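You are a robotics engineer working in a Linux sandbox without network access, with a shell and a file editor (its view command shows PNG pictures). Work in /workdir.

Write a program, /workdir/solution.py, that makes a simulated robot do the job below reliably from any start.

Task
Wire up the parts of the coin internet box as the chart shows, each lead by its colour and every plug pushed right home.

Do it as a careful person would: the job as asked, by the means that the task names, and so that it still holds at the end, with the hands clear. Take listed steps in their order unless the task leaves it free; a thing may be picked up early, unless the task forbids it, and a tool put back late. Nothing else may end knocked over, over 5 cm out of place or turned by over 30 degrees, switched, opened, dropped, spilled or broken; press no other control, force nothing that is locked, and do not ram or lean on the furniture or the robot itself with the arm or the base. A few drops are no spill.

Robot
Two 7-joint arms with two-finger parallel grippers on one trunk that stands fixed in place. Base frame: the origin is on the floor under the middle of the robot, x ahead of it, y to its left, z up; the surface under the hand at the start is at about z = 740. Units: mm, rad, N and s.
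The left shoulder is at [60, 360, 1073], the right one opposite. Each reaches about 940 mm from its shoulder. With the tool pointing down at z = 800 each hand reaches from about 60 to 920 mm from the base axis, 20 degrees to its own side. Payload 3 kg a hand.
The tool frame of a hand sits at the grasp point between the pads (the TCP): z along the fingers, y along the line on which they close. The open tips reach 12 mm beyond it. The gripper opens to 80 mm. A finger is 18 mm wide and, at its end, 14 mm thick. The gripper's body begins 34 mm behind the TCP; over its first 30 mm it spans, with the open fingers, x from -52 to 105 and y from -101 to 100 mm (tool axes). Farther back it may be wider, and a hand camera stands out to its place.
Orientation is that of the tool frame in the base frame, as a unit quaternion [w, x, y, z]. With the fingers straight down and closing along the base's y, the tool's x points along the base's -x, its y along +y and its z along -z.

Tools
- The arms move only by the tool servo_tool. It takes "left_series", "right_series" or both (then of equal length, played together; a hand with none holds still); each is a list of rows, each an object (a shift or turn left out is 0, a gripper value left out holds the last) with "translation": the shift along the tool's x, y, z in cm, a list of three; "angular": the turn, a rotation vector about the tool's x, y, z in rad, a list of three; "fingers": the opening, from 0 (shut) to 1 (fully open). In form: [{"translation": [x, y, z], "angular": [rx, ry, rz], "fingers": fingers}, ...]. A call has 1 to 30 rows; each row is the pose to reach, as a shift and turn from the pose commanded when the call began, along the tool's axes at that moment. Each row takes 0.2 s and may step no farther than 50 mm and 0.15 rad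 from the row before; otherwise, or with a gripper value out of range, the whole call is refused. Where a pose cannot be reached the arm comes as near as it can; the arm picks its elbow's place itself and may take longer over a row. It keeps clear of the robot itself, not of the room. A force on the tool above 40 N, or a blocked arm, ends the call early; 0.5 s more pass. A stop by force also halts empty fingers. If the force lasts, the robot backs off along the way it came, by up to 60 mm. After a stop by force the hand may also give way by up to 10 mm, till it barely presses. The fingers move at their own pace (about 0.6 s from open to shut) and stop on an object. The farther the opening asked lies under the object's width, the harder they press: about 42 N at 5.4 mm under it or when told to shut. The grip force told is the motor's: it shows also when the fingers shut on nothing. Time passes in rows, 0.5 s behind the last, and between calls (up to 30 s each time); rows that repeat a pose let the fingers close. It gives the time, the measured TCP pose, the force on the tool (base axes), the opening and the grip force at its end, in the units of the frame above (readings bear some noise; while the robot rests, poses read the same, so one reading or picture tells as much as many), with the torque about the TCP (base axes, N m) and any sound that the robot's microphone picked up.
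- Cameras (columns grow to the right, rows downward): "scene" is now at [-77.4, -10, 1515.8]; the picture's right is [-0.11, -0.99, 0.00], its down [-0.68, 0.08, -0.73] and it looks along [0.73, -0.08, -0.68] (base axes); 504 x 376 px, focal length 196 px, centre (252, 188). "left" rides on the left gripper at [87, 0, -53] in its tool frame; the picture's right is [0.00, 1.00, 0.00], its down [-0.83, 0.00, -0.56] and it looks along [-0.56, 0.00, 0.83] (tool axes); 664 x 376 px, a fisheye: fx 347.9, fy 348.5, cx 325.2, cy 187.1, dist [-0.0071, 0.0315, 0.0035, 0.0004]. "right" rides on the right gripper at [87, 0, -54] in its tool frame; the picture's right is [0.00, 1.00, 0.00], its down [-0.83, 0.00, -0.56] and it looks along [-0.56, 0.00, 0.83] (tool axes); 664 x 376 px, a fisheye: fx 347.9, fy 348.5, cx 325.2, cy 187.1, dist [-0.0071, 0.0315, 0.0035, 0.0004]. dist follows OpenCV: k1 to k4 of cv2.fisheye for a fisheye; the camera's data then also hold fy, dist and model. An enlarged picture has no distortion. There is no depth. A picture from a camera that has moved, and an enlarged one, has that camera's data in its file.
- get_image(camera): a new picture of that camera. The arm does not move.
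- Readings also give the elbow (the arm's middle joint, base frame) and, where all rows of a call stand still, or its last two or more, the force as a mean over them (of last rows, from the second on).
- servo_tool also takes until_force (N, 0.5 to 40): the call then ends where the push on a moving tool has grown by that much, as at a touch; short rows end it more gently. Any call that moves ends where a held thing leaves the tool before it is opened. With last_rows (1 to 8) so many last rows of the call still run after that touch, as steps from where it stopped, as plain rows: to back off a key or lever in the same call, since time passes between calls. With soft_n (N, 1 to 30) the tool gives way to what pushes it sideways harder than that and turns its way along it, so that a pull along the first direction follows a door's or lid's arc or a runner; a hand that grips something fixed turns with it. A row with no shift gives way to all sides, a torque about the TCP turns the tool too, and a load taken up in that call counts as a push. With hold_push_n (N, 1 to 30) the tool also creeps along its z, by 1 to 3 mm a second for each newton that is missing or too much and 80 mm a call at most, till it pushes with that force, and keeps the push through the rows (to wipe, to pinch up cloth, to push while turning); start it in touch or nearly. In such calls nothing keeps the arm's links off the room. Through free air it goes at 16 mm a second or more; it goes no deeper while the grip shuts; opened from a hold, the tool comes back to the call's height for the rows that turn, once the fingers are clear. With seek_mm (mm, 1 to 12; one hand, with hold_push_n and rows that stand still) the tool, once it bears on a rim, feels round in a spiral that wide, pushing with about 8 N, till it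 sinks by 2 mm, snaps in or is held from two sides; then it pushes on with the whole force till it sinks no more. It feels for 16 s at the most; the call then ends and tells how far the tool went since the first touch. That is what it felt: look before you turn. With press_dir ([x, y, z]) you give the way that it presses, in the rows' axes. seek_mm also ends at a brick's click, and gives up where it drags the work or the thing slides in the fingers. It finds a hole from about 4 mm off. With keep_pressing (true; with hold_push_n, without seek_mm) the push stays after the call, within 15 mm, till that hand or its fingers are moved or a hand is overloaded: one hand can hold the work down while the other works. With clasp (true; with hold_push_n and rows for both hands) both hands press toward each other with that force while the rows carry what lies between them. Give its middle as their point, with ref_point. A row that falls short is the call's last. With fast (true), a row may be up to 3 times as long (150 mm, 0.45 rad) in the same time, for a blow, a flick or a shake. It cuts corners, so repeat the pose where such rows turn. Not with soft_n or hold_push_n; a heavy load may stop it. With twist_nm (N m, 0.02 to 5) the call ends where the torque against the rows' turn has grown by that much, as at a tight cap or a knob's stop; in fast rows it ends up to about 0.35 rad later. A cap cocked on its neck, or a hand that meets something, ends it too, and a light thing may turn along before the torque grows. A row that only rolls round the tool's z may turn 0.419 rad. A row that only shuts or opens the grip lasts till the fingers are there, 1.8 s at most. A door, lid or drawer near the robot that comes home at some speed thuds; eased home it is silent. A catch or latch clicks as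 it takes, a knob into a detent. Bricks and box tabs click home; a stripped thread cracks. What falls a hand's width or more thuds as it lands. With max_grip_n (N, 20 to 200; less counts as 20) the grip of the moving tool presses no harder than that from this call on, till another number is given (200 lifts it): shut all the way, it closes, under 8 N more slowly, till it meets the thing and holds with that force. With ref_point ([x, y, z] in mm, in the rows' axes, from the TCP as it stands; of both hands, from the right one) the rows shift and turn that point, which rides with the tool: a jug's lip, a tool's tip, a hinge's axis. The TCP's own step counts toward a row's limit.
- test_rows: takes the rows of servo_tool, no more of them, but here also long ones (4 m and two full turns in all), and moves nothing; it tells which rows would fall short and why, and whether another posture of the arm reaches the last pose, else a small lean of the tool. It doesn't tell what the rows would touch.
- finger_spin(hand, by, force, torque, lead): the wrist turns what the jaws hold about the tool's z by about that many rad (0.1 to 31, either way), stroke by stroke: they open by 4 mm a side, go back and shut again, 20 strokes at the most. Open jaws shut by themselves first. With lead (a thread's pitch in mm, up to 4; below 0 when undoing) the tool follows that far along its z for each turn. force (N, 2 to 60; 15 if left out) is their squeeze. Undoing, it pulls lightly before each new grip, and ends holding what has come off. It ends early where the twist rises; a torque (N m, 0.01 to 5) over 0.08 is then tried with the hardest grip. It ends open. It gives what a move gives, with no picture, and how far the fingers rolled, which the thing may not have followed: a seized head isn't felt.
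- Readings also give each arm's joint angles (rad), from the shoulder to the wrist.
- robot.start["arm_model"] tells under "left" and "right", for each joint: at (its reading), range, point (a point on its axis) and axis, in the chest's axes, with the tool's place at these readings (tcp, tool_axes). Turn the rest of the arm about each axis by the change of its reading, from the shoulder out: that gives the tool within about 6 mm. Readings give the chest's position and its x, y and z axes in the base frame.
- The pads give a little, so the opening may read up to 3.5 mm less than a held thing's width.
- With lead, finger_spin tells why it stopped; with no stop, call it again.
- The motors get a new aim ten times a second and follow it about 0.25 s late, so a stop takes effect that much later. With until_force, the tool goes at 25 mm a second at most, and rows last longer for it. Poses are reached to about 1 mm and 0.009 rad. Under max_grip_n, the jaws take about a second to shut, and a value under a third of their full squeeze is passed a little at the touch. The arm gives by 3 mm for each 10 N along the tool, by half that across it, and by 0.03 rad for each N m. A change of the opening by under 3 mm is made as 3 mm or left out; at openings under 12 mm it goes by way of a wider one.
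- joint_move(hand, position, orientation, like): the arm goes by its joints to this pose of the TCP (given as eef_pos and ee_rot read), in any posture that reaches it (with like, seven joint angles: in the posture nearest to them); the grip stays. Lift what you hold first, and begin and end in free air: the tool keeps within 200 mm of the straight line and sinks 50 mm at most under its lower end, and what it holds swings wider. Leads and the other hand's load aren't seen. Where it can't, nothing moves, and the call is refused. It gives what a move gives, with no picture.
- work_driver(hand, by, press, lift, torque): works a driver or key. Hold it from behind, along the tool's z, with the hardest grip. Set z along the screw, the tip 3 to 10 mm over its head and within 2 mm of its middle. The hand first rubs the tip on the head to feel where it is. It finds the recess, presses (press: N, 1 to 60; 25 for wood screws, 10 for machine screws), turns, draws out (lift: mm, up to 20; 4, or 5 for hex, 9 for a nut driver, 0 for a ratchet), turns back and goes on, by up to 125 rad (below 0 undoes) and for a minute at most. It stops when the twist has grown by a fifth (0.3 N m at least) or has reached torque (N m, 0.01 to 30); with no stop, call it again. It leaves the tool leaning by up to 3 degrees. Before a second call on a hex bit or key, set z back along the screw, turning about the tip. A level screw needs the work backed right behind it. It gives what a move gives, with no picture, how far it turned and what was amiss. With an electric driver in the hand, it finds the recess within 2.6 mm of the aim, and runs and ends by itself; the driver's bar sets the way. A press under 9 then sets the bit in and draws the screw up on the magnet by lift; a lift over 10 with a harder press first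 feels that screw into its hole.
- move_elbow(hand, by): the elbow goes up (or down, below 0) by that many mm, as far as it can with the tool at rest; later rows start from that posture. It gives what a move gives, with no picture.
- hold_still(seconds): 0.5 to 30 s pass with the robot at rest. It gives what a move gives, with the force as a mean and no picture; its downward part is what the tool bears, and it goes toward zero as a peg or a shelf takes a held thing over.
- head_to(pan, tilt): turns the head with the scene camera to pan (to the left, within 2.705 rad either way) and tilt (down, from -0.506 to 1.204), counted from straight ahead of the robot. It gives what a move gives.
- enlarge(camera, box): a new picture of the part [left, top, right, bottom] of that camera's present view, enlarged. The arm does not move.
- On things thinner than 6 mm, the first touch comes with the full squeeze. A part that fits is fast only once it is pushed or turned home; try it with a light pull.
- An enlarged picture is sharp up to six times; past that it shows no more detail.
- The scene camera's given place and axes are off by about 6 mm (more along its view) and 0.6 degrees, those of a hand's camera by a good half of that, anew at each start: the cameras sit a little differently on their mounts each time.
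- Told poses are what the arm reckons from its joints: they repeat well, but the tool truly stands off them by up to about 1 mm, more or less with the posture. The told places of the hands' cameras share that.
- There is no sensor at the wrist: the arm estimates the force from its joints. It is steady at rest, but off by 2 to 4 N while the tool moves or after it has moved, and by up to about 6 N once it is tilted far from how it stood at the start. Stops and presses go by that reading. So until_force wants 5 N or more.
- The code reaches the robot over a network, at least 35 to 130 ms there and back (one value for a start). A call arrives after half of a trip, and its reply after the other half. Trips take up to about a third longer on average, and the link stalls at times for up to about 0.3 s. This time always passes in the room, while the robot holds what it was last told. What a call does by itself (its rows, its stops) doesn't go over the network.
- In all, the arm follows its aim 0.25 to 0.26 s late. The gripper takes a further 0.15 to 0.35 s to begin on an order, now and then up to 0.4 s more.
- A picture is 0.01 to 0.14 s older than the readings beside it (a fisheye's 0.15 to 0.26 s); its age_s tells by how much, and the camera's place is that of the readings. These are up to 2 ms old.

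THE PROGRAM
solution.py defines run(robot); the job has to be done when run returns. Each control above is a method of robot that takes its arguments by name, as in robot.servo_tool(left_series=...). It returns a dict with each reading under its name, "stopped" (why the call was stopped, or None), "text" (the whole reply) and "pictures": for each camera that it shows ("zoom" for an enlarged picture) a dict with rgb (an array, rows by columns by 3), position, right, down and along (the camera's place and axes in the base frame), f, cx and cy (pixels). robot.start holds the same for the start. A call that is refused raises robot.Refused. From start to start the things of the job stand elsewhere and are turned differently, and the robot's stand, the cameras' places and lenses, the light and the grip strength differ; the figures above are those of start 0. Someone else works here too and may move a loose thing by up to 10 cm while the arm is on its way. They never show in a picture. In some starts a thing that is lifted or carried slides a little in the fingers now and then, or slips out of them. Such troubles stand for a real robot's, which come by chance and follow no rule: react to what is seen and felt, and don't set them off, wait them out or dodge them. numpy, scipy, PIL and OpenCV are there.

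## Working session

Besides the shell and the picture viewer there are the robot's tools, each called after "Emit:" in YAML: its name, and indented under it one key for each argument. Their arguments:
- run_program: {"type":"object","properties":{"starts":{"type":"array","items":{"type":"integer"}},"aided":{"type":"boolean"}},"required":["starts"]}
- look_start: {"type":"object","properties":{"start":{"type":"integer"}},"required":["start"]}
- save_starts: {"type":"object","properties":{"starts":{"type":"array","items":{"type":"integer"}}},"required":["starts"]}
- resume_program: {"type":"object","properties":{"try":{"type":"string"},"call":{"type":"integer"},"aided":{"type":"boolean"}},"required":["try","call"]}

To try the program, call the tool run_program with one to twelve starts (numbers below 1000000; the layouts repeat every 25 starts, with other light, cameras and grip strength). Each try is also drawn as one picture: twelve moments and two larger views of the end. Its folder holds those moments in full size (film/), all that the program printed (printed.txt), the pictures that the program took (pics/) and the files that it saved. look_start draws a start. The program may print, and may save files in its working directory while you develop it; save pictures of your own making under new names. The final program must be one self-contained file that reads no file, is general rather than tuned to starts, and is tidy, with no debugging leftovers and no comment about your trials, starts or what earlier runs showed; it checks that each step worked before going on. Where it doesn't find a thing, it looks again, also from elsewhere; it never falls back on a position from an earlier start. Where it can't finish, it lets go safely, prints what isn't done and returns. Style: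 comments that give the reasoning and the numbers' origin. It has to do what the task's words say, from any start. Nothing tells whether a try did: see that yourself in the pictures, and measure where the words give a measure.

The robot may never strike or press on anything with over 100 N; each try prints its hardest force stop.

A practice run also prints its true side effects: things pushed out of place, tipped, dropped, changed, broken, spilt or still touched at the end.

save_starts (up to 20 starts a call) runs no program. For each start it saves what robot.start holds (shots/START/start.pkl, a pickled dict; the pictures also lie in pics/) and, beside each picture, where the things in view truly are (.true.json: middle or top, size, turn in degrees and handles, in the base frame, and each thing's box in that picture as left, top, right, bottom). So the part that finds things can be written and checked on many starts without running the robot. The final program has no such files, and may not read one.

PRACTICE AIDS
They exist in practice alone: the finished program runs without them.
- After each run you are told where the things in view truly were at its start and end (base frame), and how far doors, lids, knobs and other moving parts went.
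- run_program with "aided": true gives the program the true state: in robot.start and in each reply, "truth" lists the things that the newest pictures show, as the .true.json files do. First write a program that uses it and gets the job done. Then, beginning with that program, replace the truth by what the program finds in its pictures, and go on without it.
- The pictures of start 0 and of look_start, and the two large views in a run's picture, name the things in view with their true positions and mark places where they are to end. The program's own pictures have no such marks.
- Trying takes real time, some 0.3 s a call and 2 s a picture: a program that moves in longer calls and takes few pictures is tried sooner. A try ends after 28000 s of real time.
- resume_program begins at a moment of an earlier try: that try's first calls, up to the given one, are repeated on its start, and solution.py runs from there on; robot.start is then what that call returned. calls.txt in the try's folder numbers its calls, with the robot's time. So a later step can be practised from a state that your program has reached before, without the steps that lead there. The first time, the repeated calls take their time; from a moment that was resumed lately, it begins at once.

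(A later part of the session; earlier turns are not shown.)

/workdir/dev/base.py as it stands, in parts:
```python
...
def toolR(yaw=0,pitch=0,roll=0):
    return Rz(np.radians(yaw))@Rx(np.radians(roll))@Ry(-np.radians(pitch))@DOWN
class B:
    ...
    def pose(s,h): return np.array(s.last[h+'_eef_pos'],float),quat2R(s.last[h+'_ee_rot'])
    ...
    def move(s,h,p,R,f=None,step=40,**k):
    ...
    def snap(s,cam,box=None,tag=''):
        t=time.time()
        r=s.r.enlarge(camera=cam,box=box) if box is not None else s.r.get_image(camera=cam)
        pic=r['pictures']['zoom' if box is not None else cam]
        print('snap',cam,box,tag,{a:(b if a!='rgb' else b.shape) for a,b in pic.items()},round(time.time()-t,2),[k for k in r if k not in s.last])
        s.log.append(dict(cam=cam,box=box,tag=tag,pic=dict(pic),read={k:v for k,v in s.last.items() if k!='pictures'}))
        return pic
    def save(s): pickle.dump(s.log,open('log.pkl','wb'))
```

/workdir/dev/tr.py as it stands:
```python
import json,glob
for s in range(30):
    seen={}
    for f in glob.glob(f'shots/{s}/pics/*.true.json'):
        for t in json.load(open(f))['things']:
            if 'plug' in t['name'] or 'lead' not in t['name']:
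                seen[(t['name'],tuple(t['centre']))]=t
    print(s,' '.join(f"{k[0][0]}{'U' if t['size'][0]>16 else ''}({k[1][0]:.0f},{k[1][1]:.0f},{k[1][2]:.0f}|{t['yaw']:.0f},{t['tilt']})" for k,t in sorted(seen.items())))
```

View /workdir/runs/004_start0/film.png

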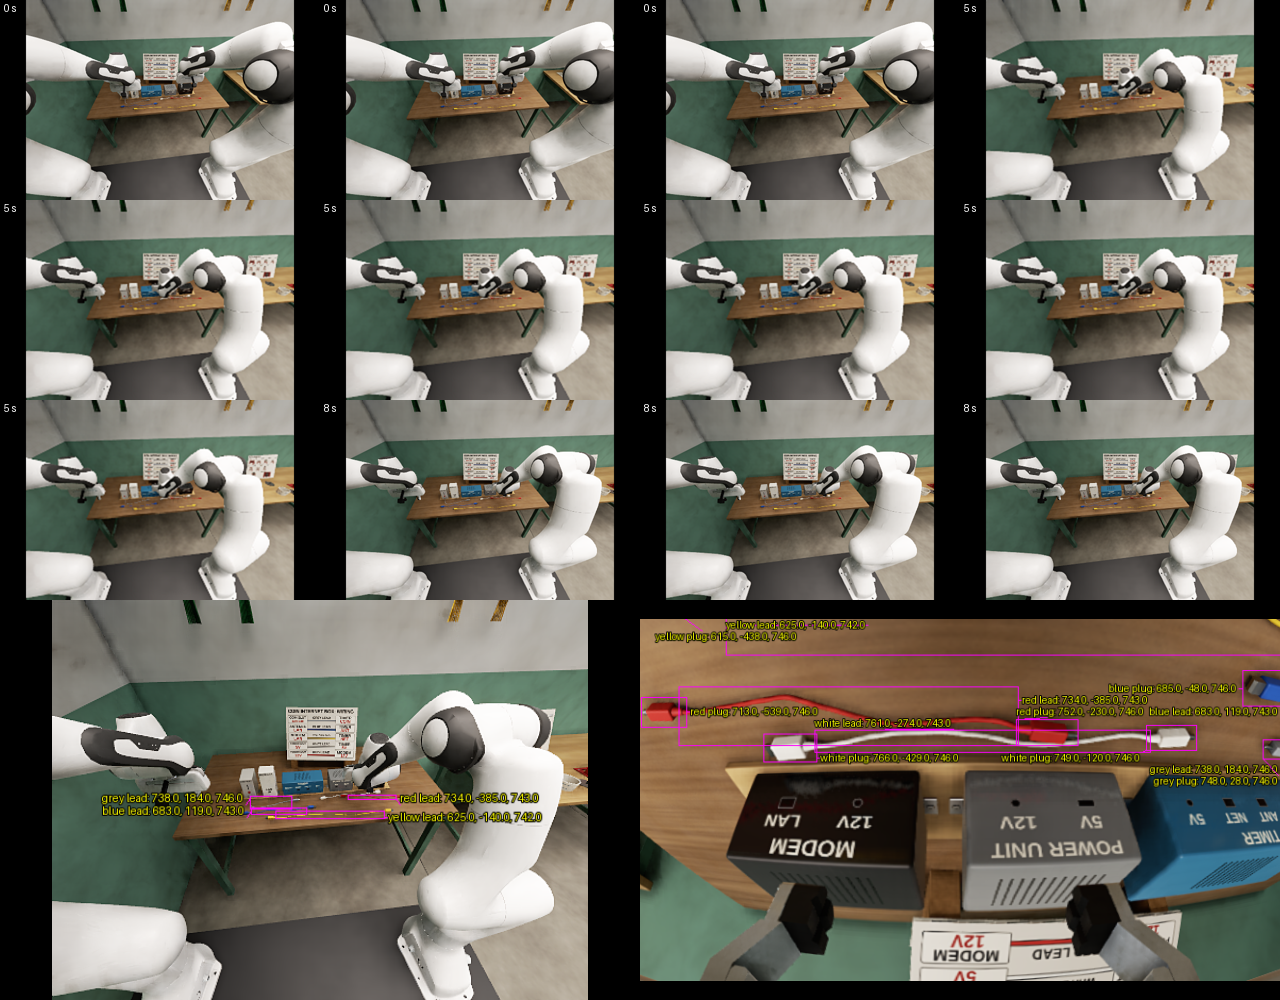

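```bash
cd /workdir; python3 -c "
from PIL import Image
import numpy as np
p='runs/004_start0/pics/'
L=lambda n,r=True:np.array(Image.open(p+n).convert('RGB'))[::-1,::-1] if r else np.array(Image.open(p+n).convert('RGB').resize((664,495)))
a=L('001_zoom.png',False); a=np.vstack([a,np.zeros((664-495,664,3),'uint8')])
Image.fromarray(np.vstack([np.hstack([a,L('005_zoom.png'),L('007_zoom.png')]),np.hstack([L('009_zoom.png'),L('010_zoom.png'),L('014_zoom.png')])])).save('dev/t.png')
"
```

```text
(no output)
```

View /workdir/dev/t.png

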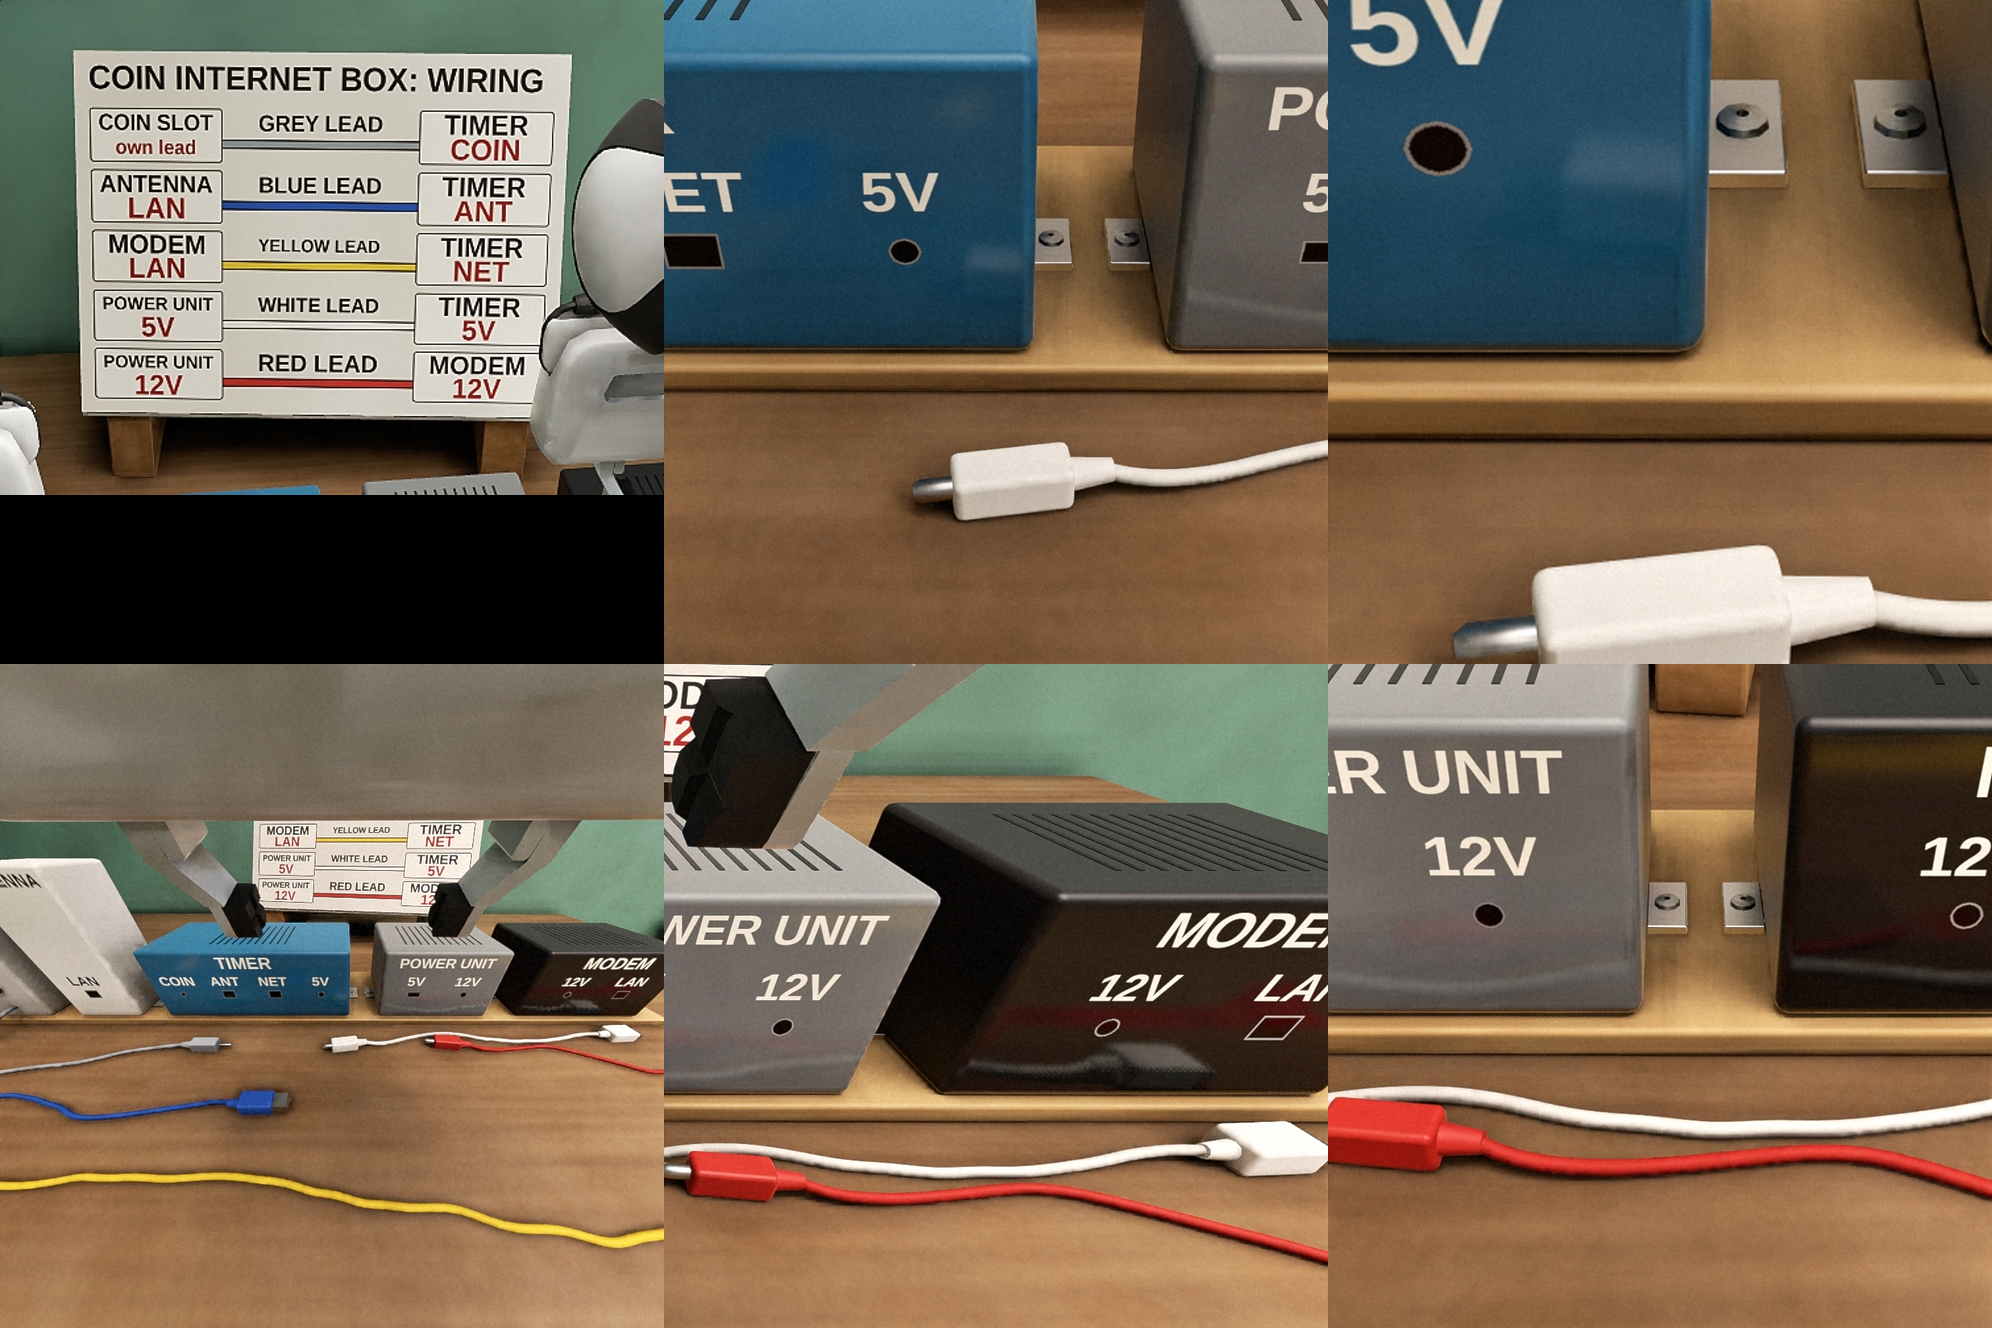

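```bash
cd /workdir; cat > dev/geo.py <<'E'
import numpy as np, cv2, json, pickle
from PIL import Image
def load(path):
    d=json.load(open(path.replace('.png','.json')))
    d={k:(np.array(v) if isinstance(v,list) else v) for k,v in d.items()}
    d['rgb']=np.array(Image.open(path).convert('RGB')); return d
def axes(p): return np.array([p['right'],p['down'],p['along']])
def project(p,X):
    c=(np.asarray(X,float)-p['position'])@axes(p).T
    if p.get('model')=='fisheye':
        r=np.hypot(c[...,0],c[...,1])+1e-9; th=np.arctan2(r,c[...,2]); k=p['dist']
        td=th*(1+k[0]*th**2+k[1]*th**4+k[2]*th**6+k[3]*th**8)
        return np.stack([p['f']*td*c[...,0]/r+p['cx'],p['fy']*td*c[...,1]/r+p['cy']],-1)
    z=np.maximum(c[...,2],1e-3)
    return np.stack([p['f']*c[...,0]/z+p['cx'],p['f']*c[...,1]/z+p['cy']],-1)
def ray(p,u,v):
    d=np.array([(u-p['cx'])/p['f'],(v-p['cy'])/p['f'],1])@axes(p); return d/np.linalg.norm(d)
def tri(obs):
    A=np.zeros((3,3));b=np.zeros(3)
    for p,u,v in obs:
        d=ray(p,u,v);M=np.eye(3)-np.outer(d,d);A+=M;b+=M@p['position']
    return np.linalg.solve(A,b)
def rect(p,o,eu,ev,w,h):
    g=np.array(o,float)+np.arange(w)[None,:,None]*np.array(eu,float)+np.arange(h)[:,None,None]*np.array(ev,float)
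    uv=project(p,g).astype('float32')
    return cv2.remap(p['rgb'],uv[...,0],uv[...,1],cv2.INTER_LINEAR)
def save(a,n='dev/t.png'): Image.fromarray(a).save(n)
E
cat > dev/t.py <<'E'
from geo import *
P='runs/004_start0/pics/'
a=load(P+'014_zoom.png');b=load(P+'010_zoom.png');c=load(P+'005_zoom.png');d=load(P+'009_zoom.png')
print(tri([(a,502,412),(b,545,301)]))
print(tri([(a,663-(1966-1328),663-(916-664)),(b,663-(1107-664),663-(1027-664))]))
E
PYTHONPATH=dev python3 dev/t.py
```

```text
Traceback (most recent call last):
  File "/workdir/dev/t.py", line 1, in <module>
    from geo import *
  File "/workdir/dev/geo.py", line 1, in <module>
    import numpy as np, cv2, json, pickle
ModuleNotFoundError: No module named 'cv2'
```

```bash
cd /workdir; echo $PYTHONPATH | cut -c1-200; python3 dev/t.py
```

```text
[ 788.85571165 -252.1713183   781.82811748]
[ 788.2440981  -368.28855378  782.18900474]
```

```bash
cd /workdir; python3 - <<'E'
s=open('dev/base.py').read()
s=s.replace("""        print('snap',cam,box,tag,{a:(b if a!='rgb' else b.shape) for a,b in pic.items()},round(time.time()-t,2),[k for k in r if k not in s.last])\n""","")
s+='''
    def hold(s,t=1.0):
        s.last=s.r.hold_still(seconds=t); return s.last
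    def look(s,h,X,half,tag=''):
        p,R=s.pose(h); c=R.T@(np.array(X,float)-p)-[87,0,-53.5]
        c=np.array([[0,1,0],[-.8267,0,-.5627],[-.5627,0,.8267]])@c
        r=np.hypot(c[0],c[1])+1e-9; th=np.arctan2(r,c[2]); td=th*(1-.0071*th**2+.0315*th**4)
        u,v=325.2+348*td*c[0]/r,187.1+348*td*c[1]/r
        box=[int(max(0,u-half)),int(max(0,v-half)),int(min(664,u+half)),int(min(376,v+half))]
        return s.snap(h,box,tag)
    def campose(s,X,dist,R):
        """TCP place that puts X on the optical axis at dist."""
        return np.array(X,float)-R@(np.array([87,0,-53.5])+dist*np.array([-.5627,0,.8267]))
'''
open('dev/base.py','w').write(s)
E
cat dev/base.py > solution.py; cat >> solution.py <<'E'
def run(robot):
    b=B(robot)
    # hand profile: the left camera looks along -y at the right hand
    b.move('right',[550,-150,1000],toolR(0,0))
    R=toolR(-90,56)
    b.move('left',b.campose([520,-150,1060],520,R),R); b.hold()
    b.look('left',[520,-150,1060],110,'side')
    b.move('right',[550,-150,1000],toolR(-90,0),f=0.15); b.hold()
    b.look('left',[550,-150,1060],110,'front')
    b.look('left',[550,-150,1010],56,'front2')
    b.move('right',[550,-350,1000],toolR(0,0),f=1)
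    # plugs
    for h,X,tag in (('left',[681,287,746],'blueL'),('left',[634,157,746],'yelL'),('left',[748,28,746],'grey'),('right',[615,-438,746],'yelR'),('right',[766,-429,746],'usb'),('right',[713,-539,746],'red')):
        if h=='right': b.move('left',[500,400,1030],toolR())
        for yaw,pitch in ((0,-20 if X[0]<720 else 0),(0,25)):
            R=toolR(yaw,pitch); b.move(h,b.campose(X,230,R),R); b.hold(0.7)
            b.look(h,X,56,tag)
    for X,yaw,tag in (([615,-438,746],70,'yelR'),([766,-429,746],60,'usb')):
        R=toolR(yaw,25); b.move('right',b.campose(X,260,R),R); b.hold(0.7)
        b.look('right',X,56,tag)
    b.save()
E
```

```text
(no output)
```

Emit:
run_program:
  starts: [0]

```text
start 0: the program ran to its end; ended at 76 s after 54 calls; force stops 0; side effects: none; picture: runs/005_start0/film.png
truly, at the start (base frame, mm): blue lead middle [683.0, 119.0, 743.0]; blue plug middle [681.0, 287.0, 746.0], turned 1.0 degrees; blue plug middle [685.0, -48.0, 746.0], turned -179.0 degrees; yellow lead middle [625.0, -140.0, 742.0]; yellow plug middle [634.0, 157.0, 746.0], turned -2.0 degrees; yellow plug middle [615.0, -438.0, 746.0], turned 178.0 degrees; white lead middle [761.0, -274.0, 743.0]; white plug middle [749.0, -120.0, 746.0], turned 9.0 degrees; white plug middle [766.0, -429.0, 746.0], turned -177.0 degrees; red lead middle [734.0, -385.0, 743.0]; red plug middle [752.0, -230.0, 746.0], turned -6.0 degrees; red plug middle [713.0, -539.0, 746.0], turned 172.0 degrees; grey lead middle [738.0, 184.0, 746.0]; grey plug middle [748.0, 28.0, 746.0], turned 180.0 degrees
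truly, at the end (base frame, mm): blue lead middle [683.0, 119.0, 743.0]; blue plug middle [681.0, 287.0, 746.0], turned 1.0 degrees; blue plug middle [685.0, -48.0, 746.0], turned -179.0 degrees; yellow lead middle [625.0, -140.0, 742.0]; yellow plug middle [634.0, 157.0, 746.0], turned -2.0 degrees; yellow plug middle [615.0, -438.0, 746.0], turned 178.0 degrees; white lead middle [761.0, -274.0, 743.0]; white plug middle [749.0, -120.0, 746.0], turned 9.0 degrees; white plug middle [766.0, -429.0, 746.0], turned -177.0 degrees; red lead middle [734.0, -385.0, 743.0]; red plug middle [752.0, -230.0, 746.0], turned -6.0 degrees; red plug middle [713.0, -539.0, 746.0], turned 172.0 degrees; grey lead middle [738.0, 184.0, 746.0]; grey plug middle [748.0, 28.0, 746.0], turned 180.0 degrees
move right [ 550 -150 1000] err [0.3 0.  0.3] 0.002 None [1.1, 1.2, 0.8] 80.0 [] 0.94
move left [ 520.  277. 1100.] err [0.2 0.4 0.3] 0.0036 None [1.1, 0.9, -0.5] 80.0 [] 1.96
move right [ 550 -150 1000] err [ 0.2 -0.5  0.5] 0.004 None [0.6, 0.3, -1.0] 12.1 [] 2.03
move right [ 550 -350 1000] err [ 0.1 -0.1  0.1] 0.002 None [1.1, 0.8, 0.3] 80.0 [] 1.94
move left [687.9 287.  888.9] err [0.3 0.8 0.8] 0.0045 None [-0.6, 0.8, -0.8] 80.0 [] 2.85
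move left [584.8 287.  851.9] err [-0.3  0.5 -0.2] 0.0021 None [-0.2, 1.2, -1.2] 80.0 [] 1.4
move left [640.9 157.  888.9] err [-0.2  0.6 -0.3] 0.0033 None [-0.7, 1.7, -1.6] 80.0 [] 1.51
move left [537.8 157.  851.9] err [ 0.1 -0.2 -0.1] 0.0041 None [1.3, 0.0, 0.2] 80.0 [] 1.44
move left [705.6  28.  882.6] err [-0.7  0.3 -0.1] 0.0057 None [-1.0, 1.2, 0.3] 80.0 [] 1.25
move left [651.8  28.  851.9] err [0.3 0.8 0.1] 0.0045 None [0.0, 0.8, -2.0] 80.0 [] 1.04
move left [ 500  400 1030] err [ 0.5 -0.7 -0.1] 0.002 None [-0.4, 2.6, -2.0] 80.0 [] 2.41
move right [ 621.9 -438.   888.9] err [-0.4 -0.1 -0.3] 0.0036 None [2.0, -0.3, 1.7] 80.0 [] 1.09
move right [ 518.8 -438.   851.9] err [0.8 0.6 0.5] 0.0045 None [1.1, 0.8, -1.9] 80.0 [] 2.02
move left [ 500  400 1030] err [-0.2  0.  -0.4] 0.002 None [1.4, 2.4, -0.9] 80.0 [] 0.92
move right [ 723.6 -429.   882.6] err [ 0.4 -0.8  1.4] 0.0045 None [0.6, 1.2, -0.3] 80.0 [] 2.0
move right [ 669.8 -429.   851.9] err [ 0.9  0.2 -0.5] 0.0045 None [1.3, 1.0, -1.6] 80.0 [] 1.45
move left [ 500  400 1030] err [-0.2  0.2 -0.4] 0.002 None [0.7, 1.6, 0.0] 80.0 [] 0.67
move right [ 719.9 -539.   888.9] err [ 0.8  0.  -0. ] 0.0056 None [1.8, -0.4, 0.7] 80.0 [] 1.67
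move right [ 616.8 -539.   851.9] err [0.7 0.8 0.5] 0.0023 None [3.2, 1.6, -1.2] 80.0 [] 1.32
move right [ 573.3 -552.6  867.3] err [0.1 0.5 0.6] 0.0035 None [1.0, 0.1, -0.6] 80.0 [] 1.67
move right [ 705.  -534.6  867.3] err [ 0.1 -1.2  0. ] 0.0033 None [0.5, -0.1, 0.7] 80.0 [] 1.22
```

```bash
cd /workdir; cat > dev/t.py <<'E'
from geo import *
L=pickle.load(open('runs/005_start0/log.pkl','rb'))
ims=[]
for l in L[3:]:
    a=l['pic']['rgb'][::-1,::-1]
    ims.append(cv2.resize(a[132:532,32:632],(450,300),interpolation=cv2.INTER_AREA))
while len(ims)%4: ims.append(ims[0]*0)
save(np.vstack([np.hstack(ims[i:i+4]) for i in range(0,len(ims),4)]))
save(np.hstack([l['pic']['rgb'][::-1,::-1] for l in L[:3]]),'dev/t2.png')
for l in L[:3]: print({k:v for k,v in l['pic'].items() if k!='rgb'})
E
python3 dev/t.py
```

```text
{'position': array([ 519.9,  371.3, 1057.1]), 'right': array([ 1.e+00,  0.e+00, -2.e-04]), 'down': array([2.0e-04, 4.6e-03, 1.0e+00]), 'along': array([ 0.    , -1.    ,  0.0046]), 'f': 978.4, 'cx': 332.5, 'cy': 335.4, 'age_s': 0.199}
{'position': array([ 519.9,  371.3, 1057.1]), 'right': array([ 1.e+00, -1.e-04, -2.e-04]), 'down': array([2.0e-04, 4.6e-03, 1.0e+00]), 'along': array([-1.0e-04, -1.0e+00,  4.6e-03]), 'f': 966.9, 'cx': 268.4, 'cy': 335.5, 'age_s': 0.192}
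{'position': array([ 519.9,  371.3, 1057.1]), 'right': array([ 1.e+00, -1.e-04, -2.e-04]), 'down': array([2.0e-04, 4.6e-03, 1.0e+00]), 'along': array([-1.0e-04, -1.0e+00,  4.6e-03]), 'f': 1992.3, 'cx': 212.6, 'cy': 536.1, 'age_s': 0.175}
```

View /workdir/dev/t.png

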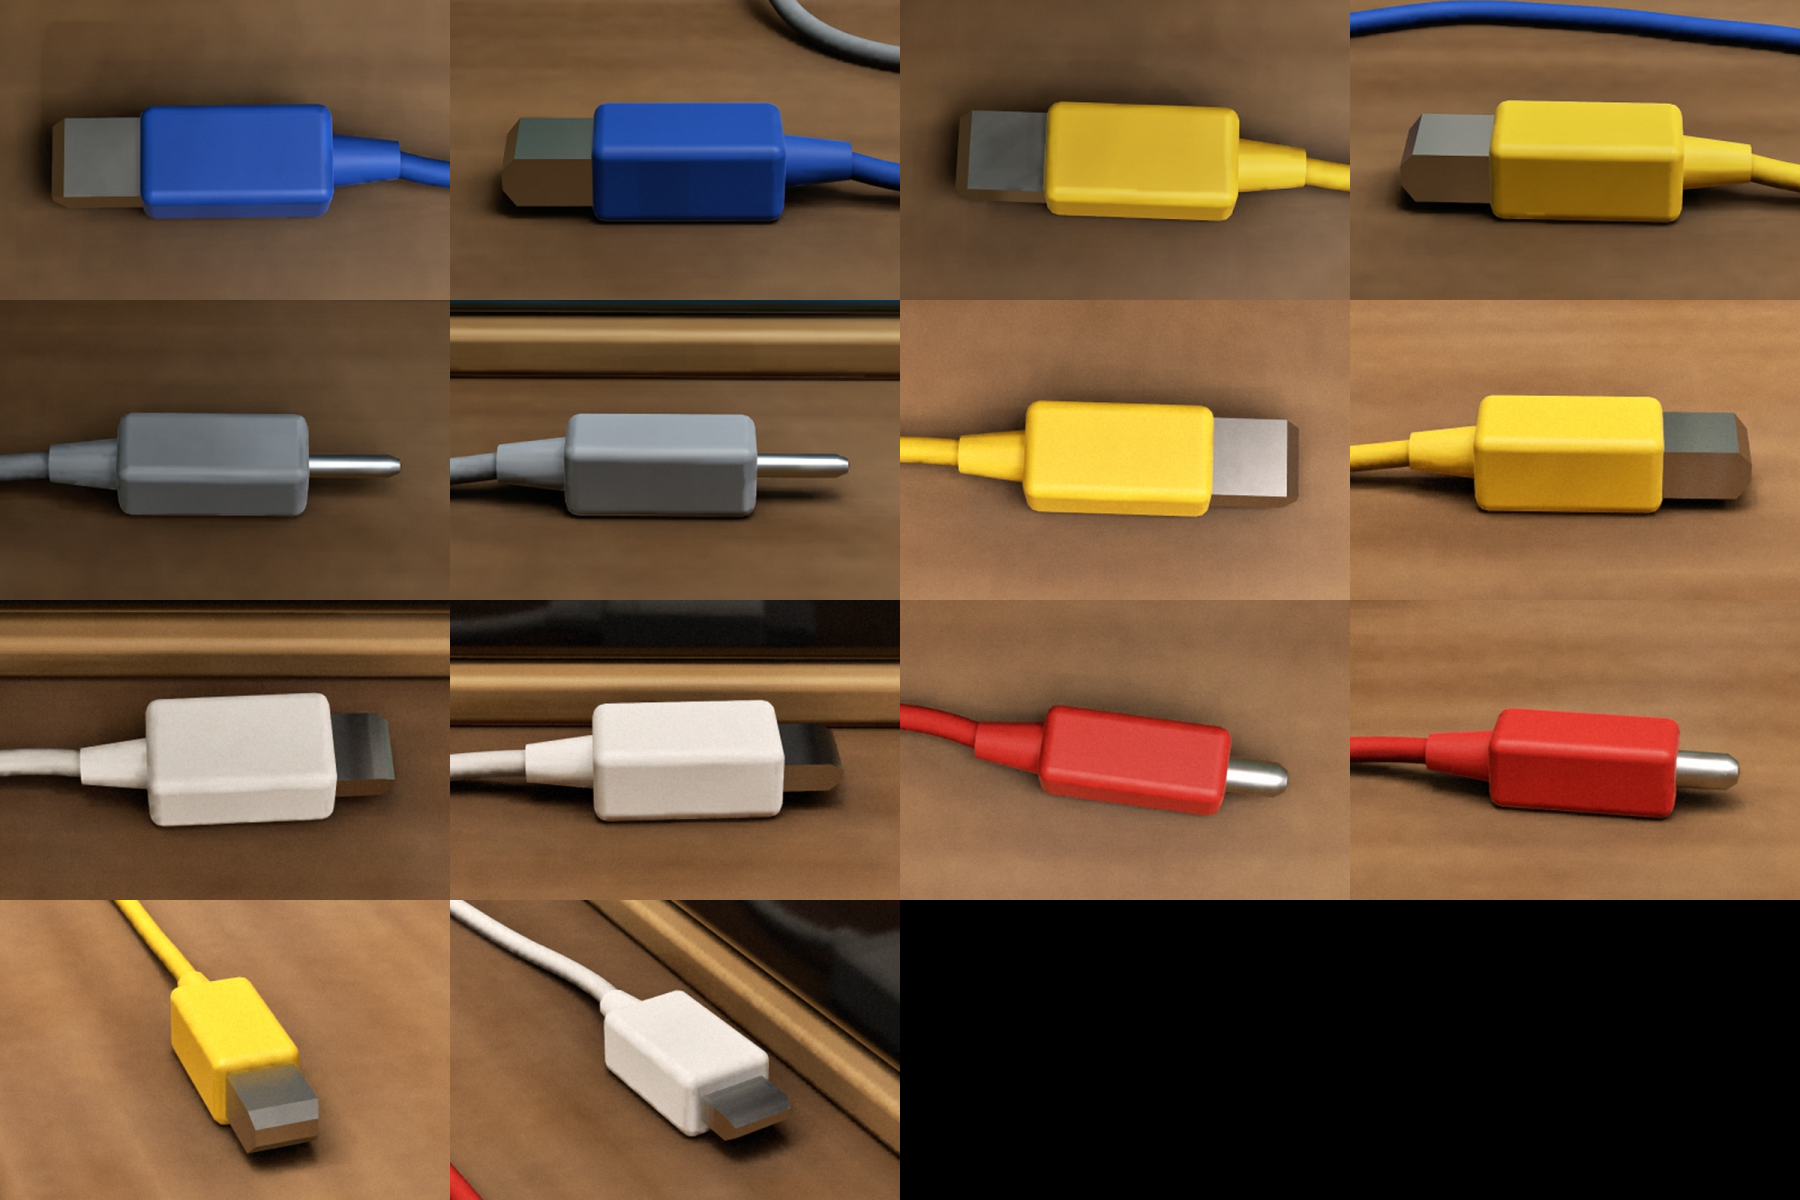

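View /workdir/dev/t2.png

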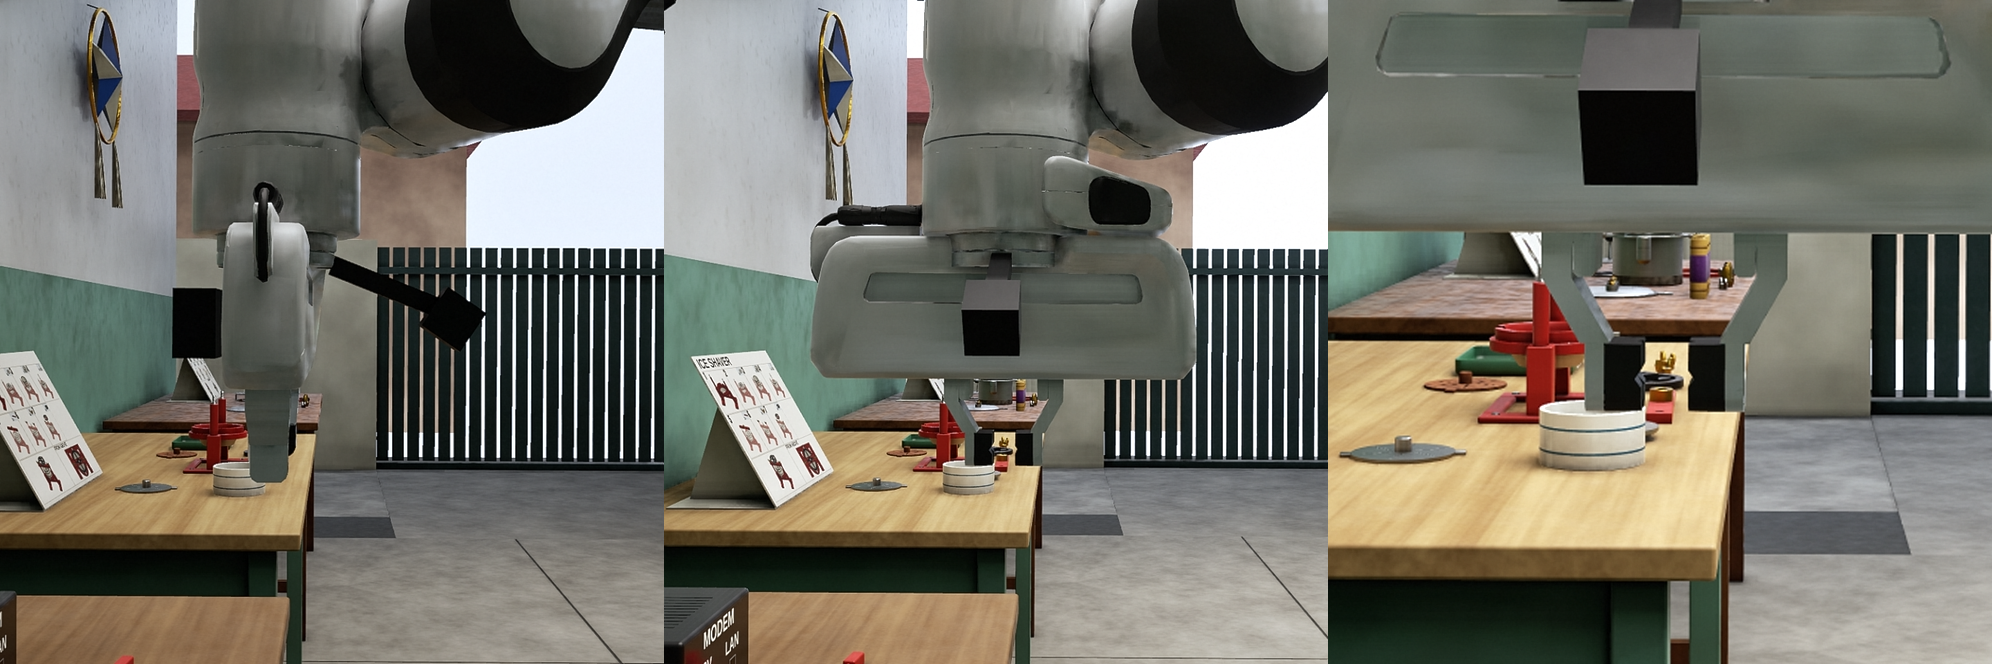

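```bash
cd /workdir
cat dev/base.py > solution.py; cat >> solution.py <<'E'
def run(robot):
    b=B(robot)
    b.move('right',[550,-150,1000],toolR(90,0),f=0.15)
    R=toolR(-90,56)
    b.move('left',b.campose([550,-150,1060],520,R),R); b.hold()
    b.look('left',[550,-150,1060],110,'back')
    b.move('right',[550,-400,1000],toolR(0,0),f=1)
    b.move('left',[550,250,1000],toolR(0,0),f=1)
    for h,ys in (('left',(220,100,-20)),('right',(-40,-160,-280,-400))):
        if h=='right': b.move('left',[500,400,1030],toolR())
        for y in ys:
            for yaw,pitch,dist in ((0,40,300),(35,25,280),(-35,25,280),(0,5,280)):
                X=[790,y,790]
                R=toolR(yaw,pitch); p=b.campose(X,dist,R)
                if np.hypot(p[0]-60,p[1]-(360 if h=='left' else -360))>800: continue
                b.move(h,p,R); b.hold(0.7)
                b.look(h,X,140,'board')
    b.save()
E
```

```text
(no output)
```

Emit:
run_program:
  starts: [0]

```text
start 0: the program ran to its end; ended at 127 s after 91 calls; force stops 0; side effects: none; picture: runs/006_start0/film.png
truly, at the start (base frame, mm): blue lead middle [683.0, 119.0, 743.0]; blue plug middle [681.0, 287.0, 746.0], turned 1.0 degrees; blue plug middle [685.0, -48.0, 746.0], turned -179.0 degrees; yellow lead middle [625.0, -140.0, 742.0]; yellow plug middle [634.0, 157.0, 746.0], turned -2.0 degrees; yellow plug middle [615.0, -438.0, 746.0], turned 178.0 degrees; white lead middle [761.0, -274.0, 743.0]; white plug middle [749.0, -120.0, 746.0], turned 9.0 degrees; white plug middle [766.0, -429.0, 746.0], turned -177.0 degrees; red lead middle [734.0, -385.0, 743.0]; red plug middle [752.0, -230.0, 746.0], turned -6.0 degrees; red plug middle [713.0, -539.0, 746.0], turned 172.0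 degrees; grey lead middle [738.0, 184.0, 746.0]; grey plug middle [748.0, 28.0, 746.0], turned 180.0 degrees
truly, at the end (base frame, mm): blue lead middle [683.0, 119.0, 743.0]; blue plug middle [681.0, 287.0, 746.0], turned 1.0 degrees; blue plug middle [685.0, -48.0, 746.0], turned -179.0 degrees; yellow lead middle [625.0, -140.0, 742.0]; yellow plug middle [634.0, 157.0, 746.0], turned -2.0 degrees; yellow plug middle [615.0, -438.0, 746.0], turned 178.0 degrees; white lead middle [761.0, -274.0, 743.0]; white plug middle [749.0, -120.0, 746.0], turned 9.0 degrees; white plug middle [766.0, -429.0, 746.0], turned -177.0 degrees; red lead middle [734.0, -385.0, 743.0]; red plug middle [752.0, -230.0, 746.0], turned -6.0 degrees; red plug middle [713.0, -539.0, 746.0], turned 172.0 degrees; grey lead middle [738.0, 184.0, 746.0]; grey plug middle [748.0, 28.0, 746.0], turned 180.0 degrees
 None [0.2, 0.0, -0.4] 80.0 [] 1.91
move left [704.2 220.  961.1] err [-0.3  0.8 -0.6] 0.0046 None [-0.4, -0.5, -1.9] 80.0 [] 1.66
move left [602.3 100.  886.4] err [0.3 0.  0.4] 0.0023 None [1.6, 1.0, -0.9] 80.0 [] 2.22
move left [676.   20.2 921.5] err [-0.1 -0.1 -0.1] 0.0076 None [-1.9, 2.2, -1.9] 80.0 [] 1.33
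move left [676.  179.8 921.5] err [-0.1 -0.2 -0.8] 0.0063 None [-0.1, 1.7, -1.5] 80.0 [] 1.96
move left [704.2 100.  961.1] err [ 0.3  0.4 -0.4] 0.0049 None [-2.5, 0.8, 0.2] 80.0 [] 1.65
move left [602.3 -20.  886.4] err [0.5 0.3 0.7] 0.004 None [-0.5, 0.1, -1.3] 80.0 [] 1.19
move left [676.  -99.8 921.5] err [ 0.1  0.7 -0.2] 0.0041 None [-1.4, 0.4, -0.9] 80.0 [] 1.23
move left [676.   59.8 921.5] err [ 0.1 -0.1  0. ] 0.0014 None [1.9, 2.0, -0.3] 80.0 [] 2.15
move left [704.2 -20.  961.1] err [ 0.5 -0.4 -0.1] 0.0045 None [-0.6, 0.5, 0.3] 80.0 [] 1.36
move left [ 500  400 1030] err [-0.4 -0.5  0.4] 0.0075 None [0.2, 0.0, -1.6] 80.0 [] 2.18
move right [602.3 -40.  886.4] err [-0.   0.4  0.4] 0.005 None [1.2, -1.4, -1.0] 80.0 [] 2.01
move right [ 676.  -119.8  921.5] err [-0.   0.3  0.3] 0.0066 None [1.7, -0.2, -1.6] 80.0 [] 1.27
move right [676.   39.8 921.5] err [ 0.1 -1.  -0.3] 0.0053 None [1.1, -0.9, -1.8] 80.0 [] 1.7
move right [704.2 -40.  961.1] err [-0.1 -1.   0.5] 0.0053 None [1.7, -1.6, 0.2] 80.0 [] 1.51
move right [ 602.3 -160.   886.4] err [-0.5  0.1  0.1] 0.0029 None [1.8, 0.2, -2.6] 80.0 [] 2.01
move right [ 676.  -239.8  921.5] err [ 0.2 -0.8 -0.2] 0.004 None [0.3, -1.8, 0.5] 80.0 [] 1.33
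move right [676.  -80.2 921.5] err [-0.3  0.2  0.2] 0.0048 None [2.1, -0.6, -1.2] 80.0 [] 1.75
move right [ 704.2 -160.   961.1] err [-0.1  0.8 -0.1] 0.0045 None [1.3, 1.4, 0.4] 80.0 [] 1.12
move right [ 602.3 -280.   886.4] err [-0.4  0.2 -0.4] 0.0037 None [1.0, -0.6, -2.2] 80.0 [] 2.27
move right [ 676.  -359.8  921.5] err [-0.2 -0.5 -0.1] 0.004 None [0.9, -1.0, 0.2] 80.0 [] 1.32
move right [ 676.  -200.2  921.5] err [-0.1 -0.2  0.6] 0.0053 None [0.9, -1.6, -1.8] 80.0 [] 1.74
move right [ 704.2 -280.   961.1] err [ 0.2  0.7 -0.2] 0.0095 None [1.1, 2.1, 0.2] 80.0 [] 1.34
move right [ 602.3 -400.   886.4] err [ 0.2 -0.3  0.1] 0.006 None [2.1, -0.9, -1.2] 80.0 [] 1.17
move right [ 676.  -479.8  921.5] err [0.5 0.4 0.5] 0.0095 None [2.4, 0.0, -0.5] 80.0 [] 1.23
move right [ 676.  -320.2  921.5] err [-0.   0.3  0.2] 0.0046 None [1.2, 0.6, -2.1] 80.0 [] 1.66
move right [ 704.2 -400.   961.1] err [ 0.2 -0.2 -0.2] 0.0064 None [2.1, -0.2, -0.8] 80.0 [] 1.34
```

```bash
cd /workdir; cat > dev/t.py <<'E'
from geo import *
L=pickle.load(open('runs/006_start0/log.pkl','rb'))
# stitched front view on x=790, 0.5 mm/px
W,H=1700,400
acc=np.zeros((H,W,3));n=np.zeros((H,W,1))+1e-6
for l in L[1::4]:
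    p=l['pic']; a=rect(p,[790,340,930],[0,-.5,0],[0,0,-.5],W,H)
    yy=340-.5*np.arange(W); w=np.exp(-((yy-p['position'][1])/25)**2)[None,:,None]*(a.sum(2,keepdims=True)>0)+1e-30
    acc+=a*w;n=n*(n>2e-6)+w if 0 else n+w
n-=1e-6
out=(acc/np.maximum(n,1e-30)).clip(0,255).astype('uint8')
bk=cv2.resize(L[0]['pic']['rgb'][::-1,::-1][150:550,130:530],(400,400))
for y in range(300,-501,-50):
    cv2.putText(out,str(y),(int((340-y)*2)-12,395),0,.4,(255,255,0),1); cv2.line(out,(int((340-y)*2),375),(int((340-y)*2),383),(255,255,0))
for z in range(740,931,20): cv2.putText(out,'-%d'%z,(0,int((930-z)*2)+4),0,.4,(255,255,0),1)
save(np.vstack([out,np.hstack([bk,np.zeros((400,W-400,3),'uint8')])]))
print({k:v for k,v in L[0]['pic'].items() if k!='rgb'})
E
python3 dev/t.py
```

```text
{'position': array([ 549.6,  370.8, 1056.8]), 'right': array([1.    , 0.002 , 0.0013]), 'down': array([-0.0013,  0.0073,  1.    ]), 'along': array([ 0.002 , -1.    ,  0.0073]), 'f': 978.4, 'cx': 332.5, 'cy': 335.4, 'age_s': 0.175}
```

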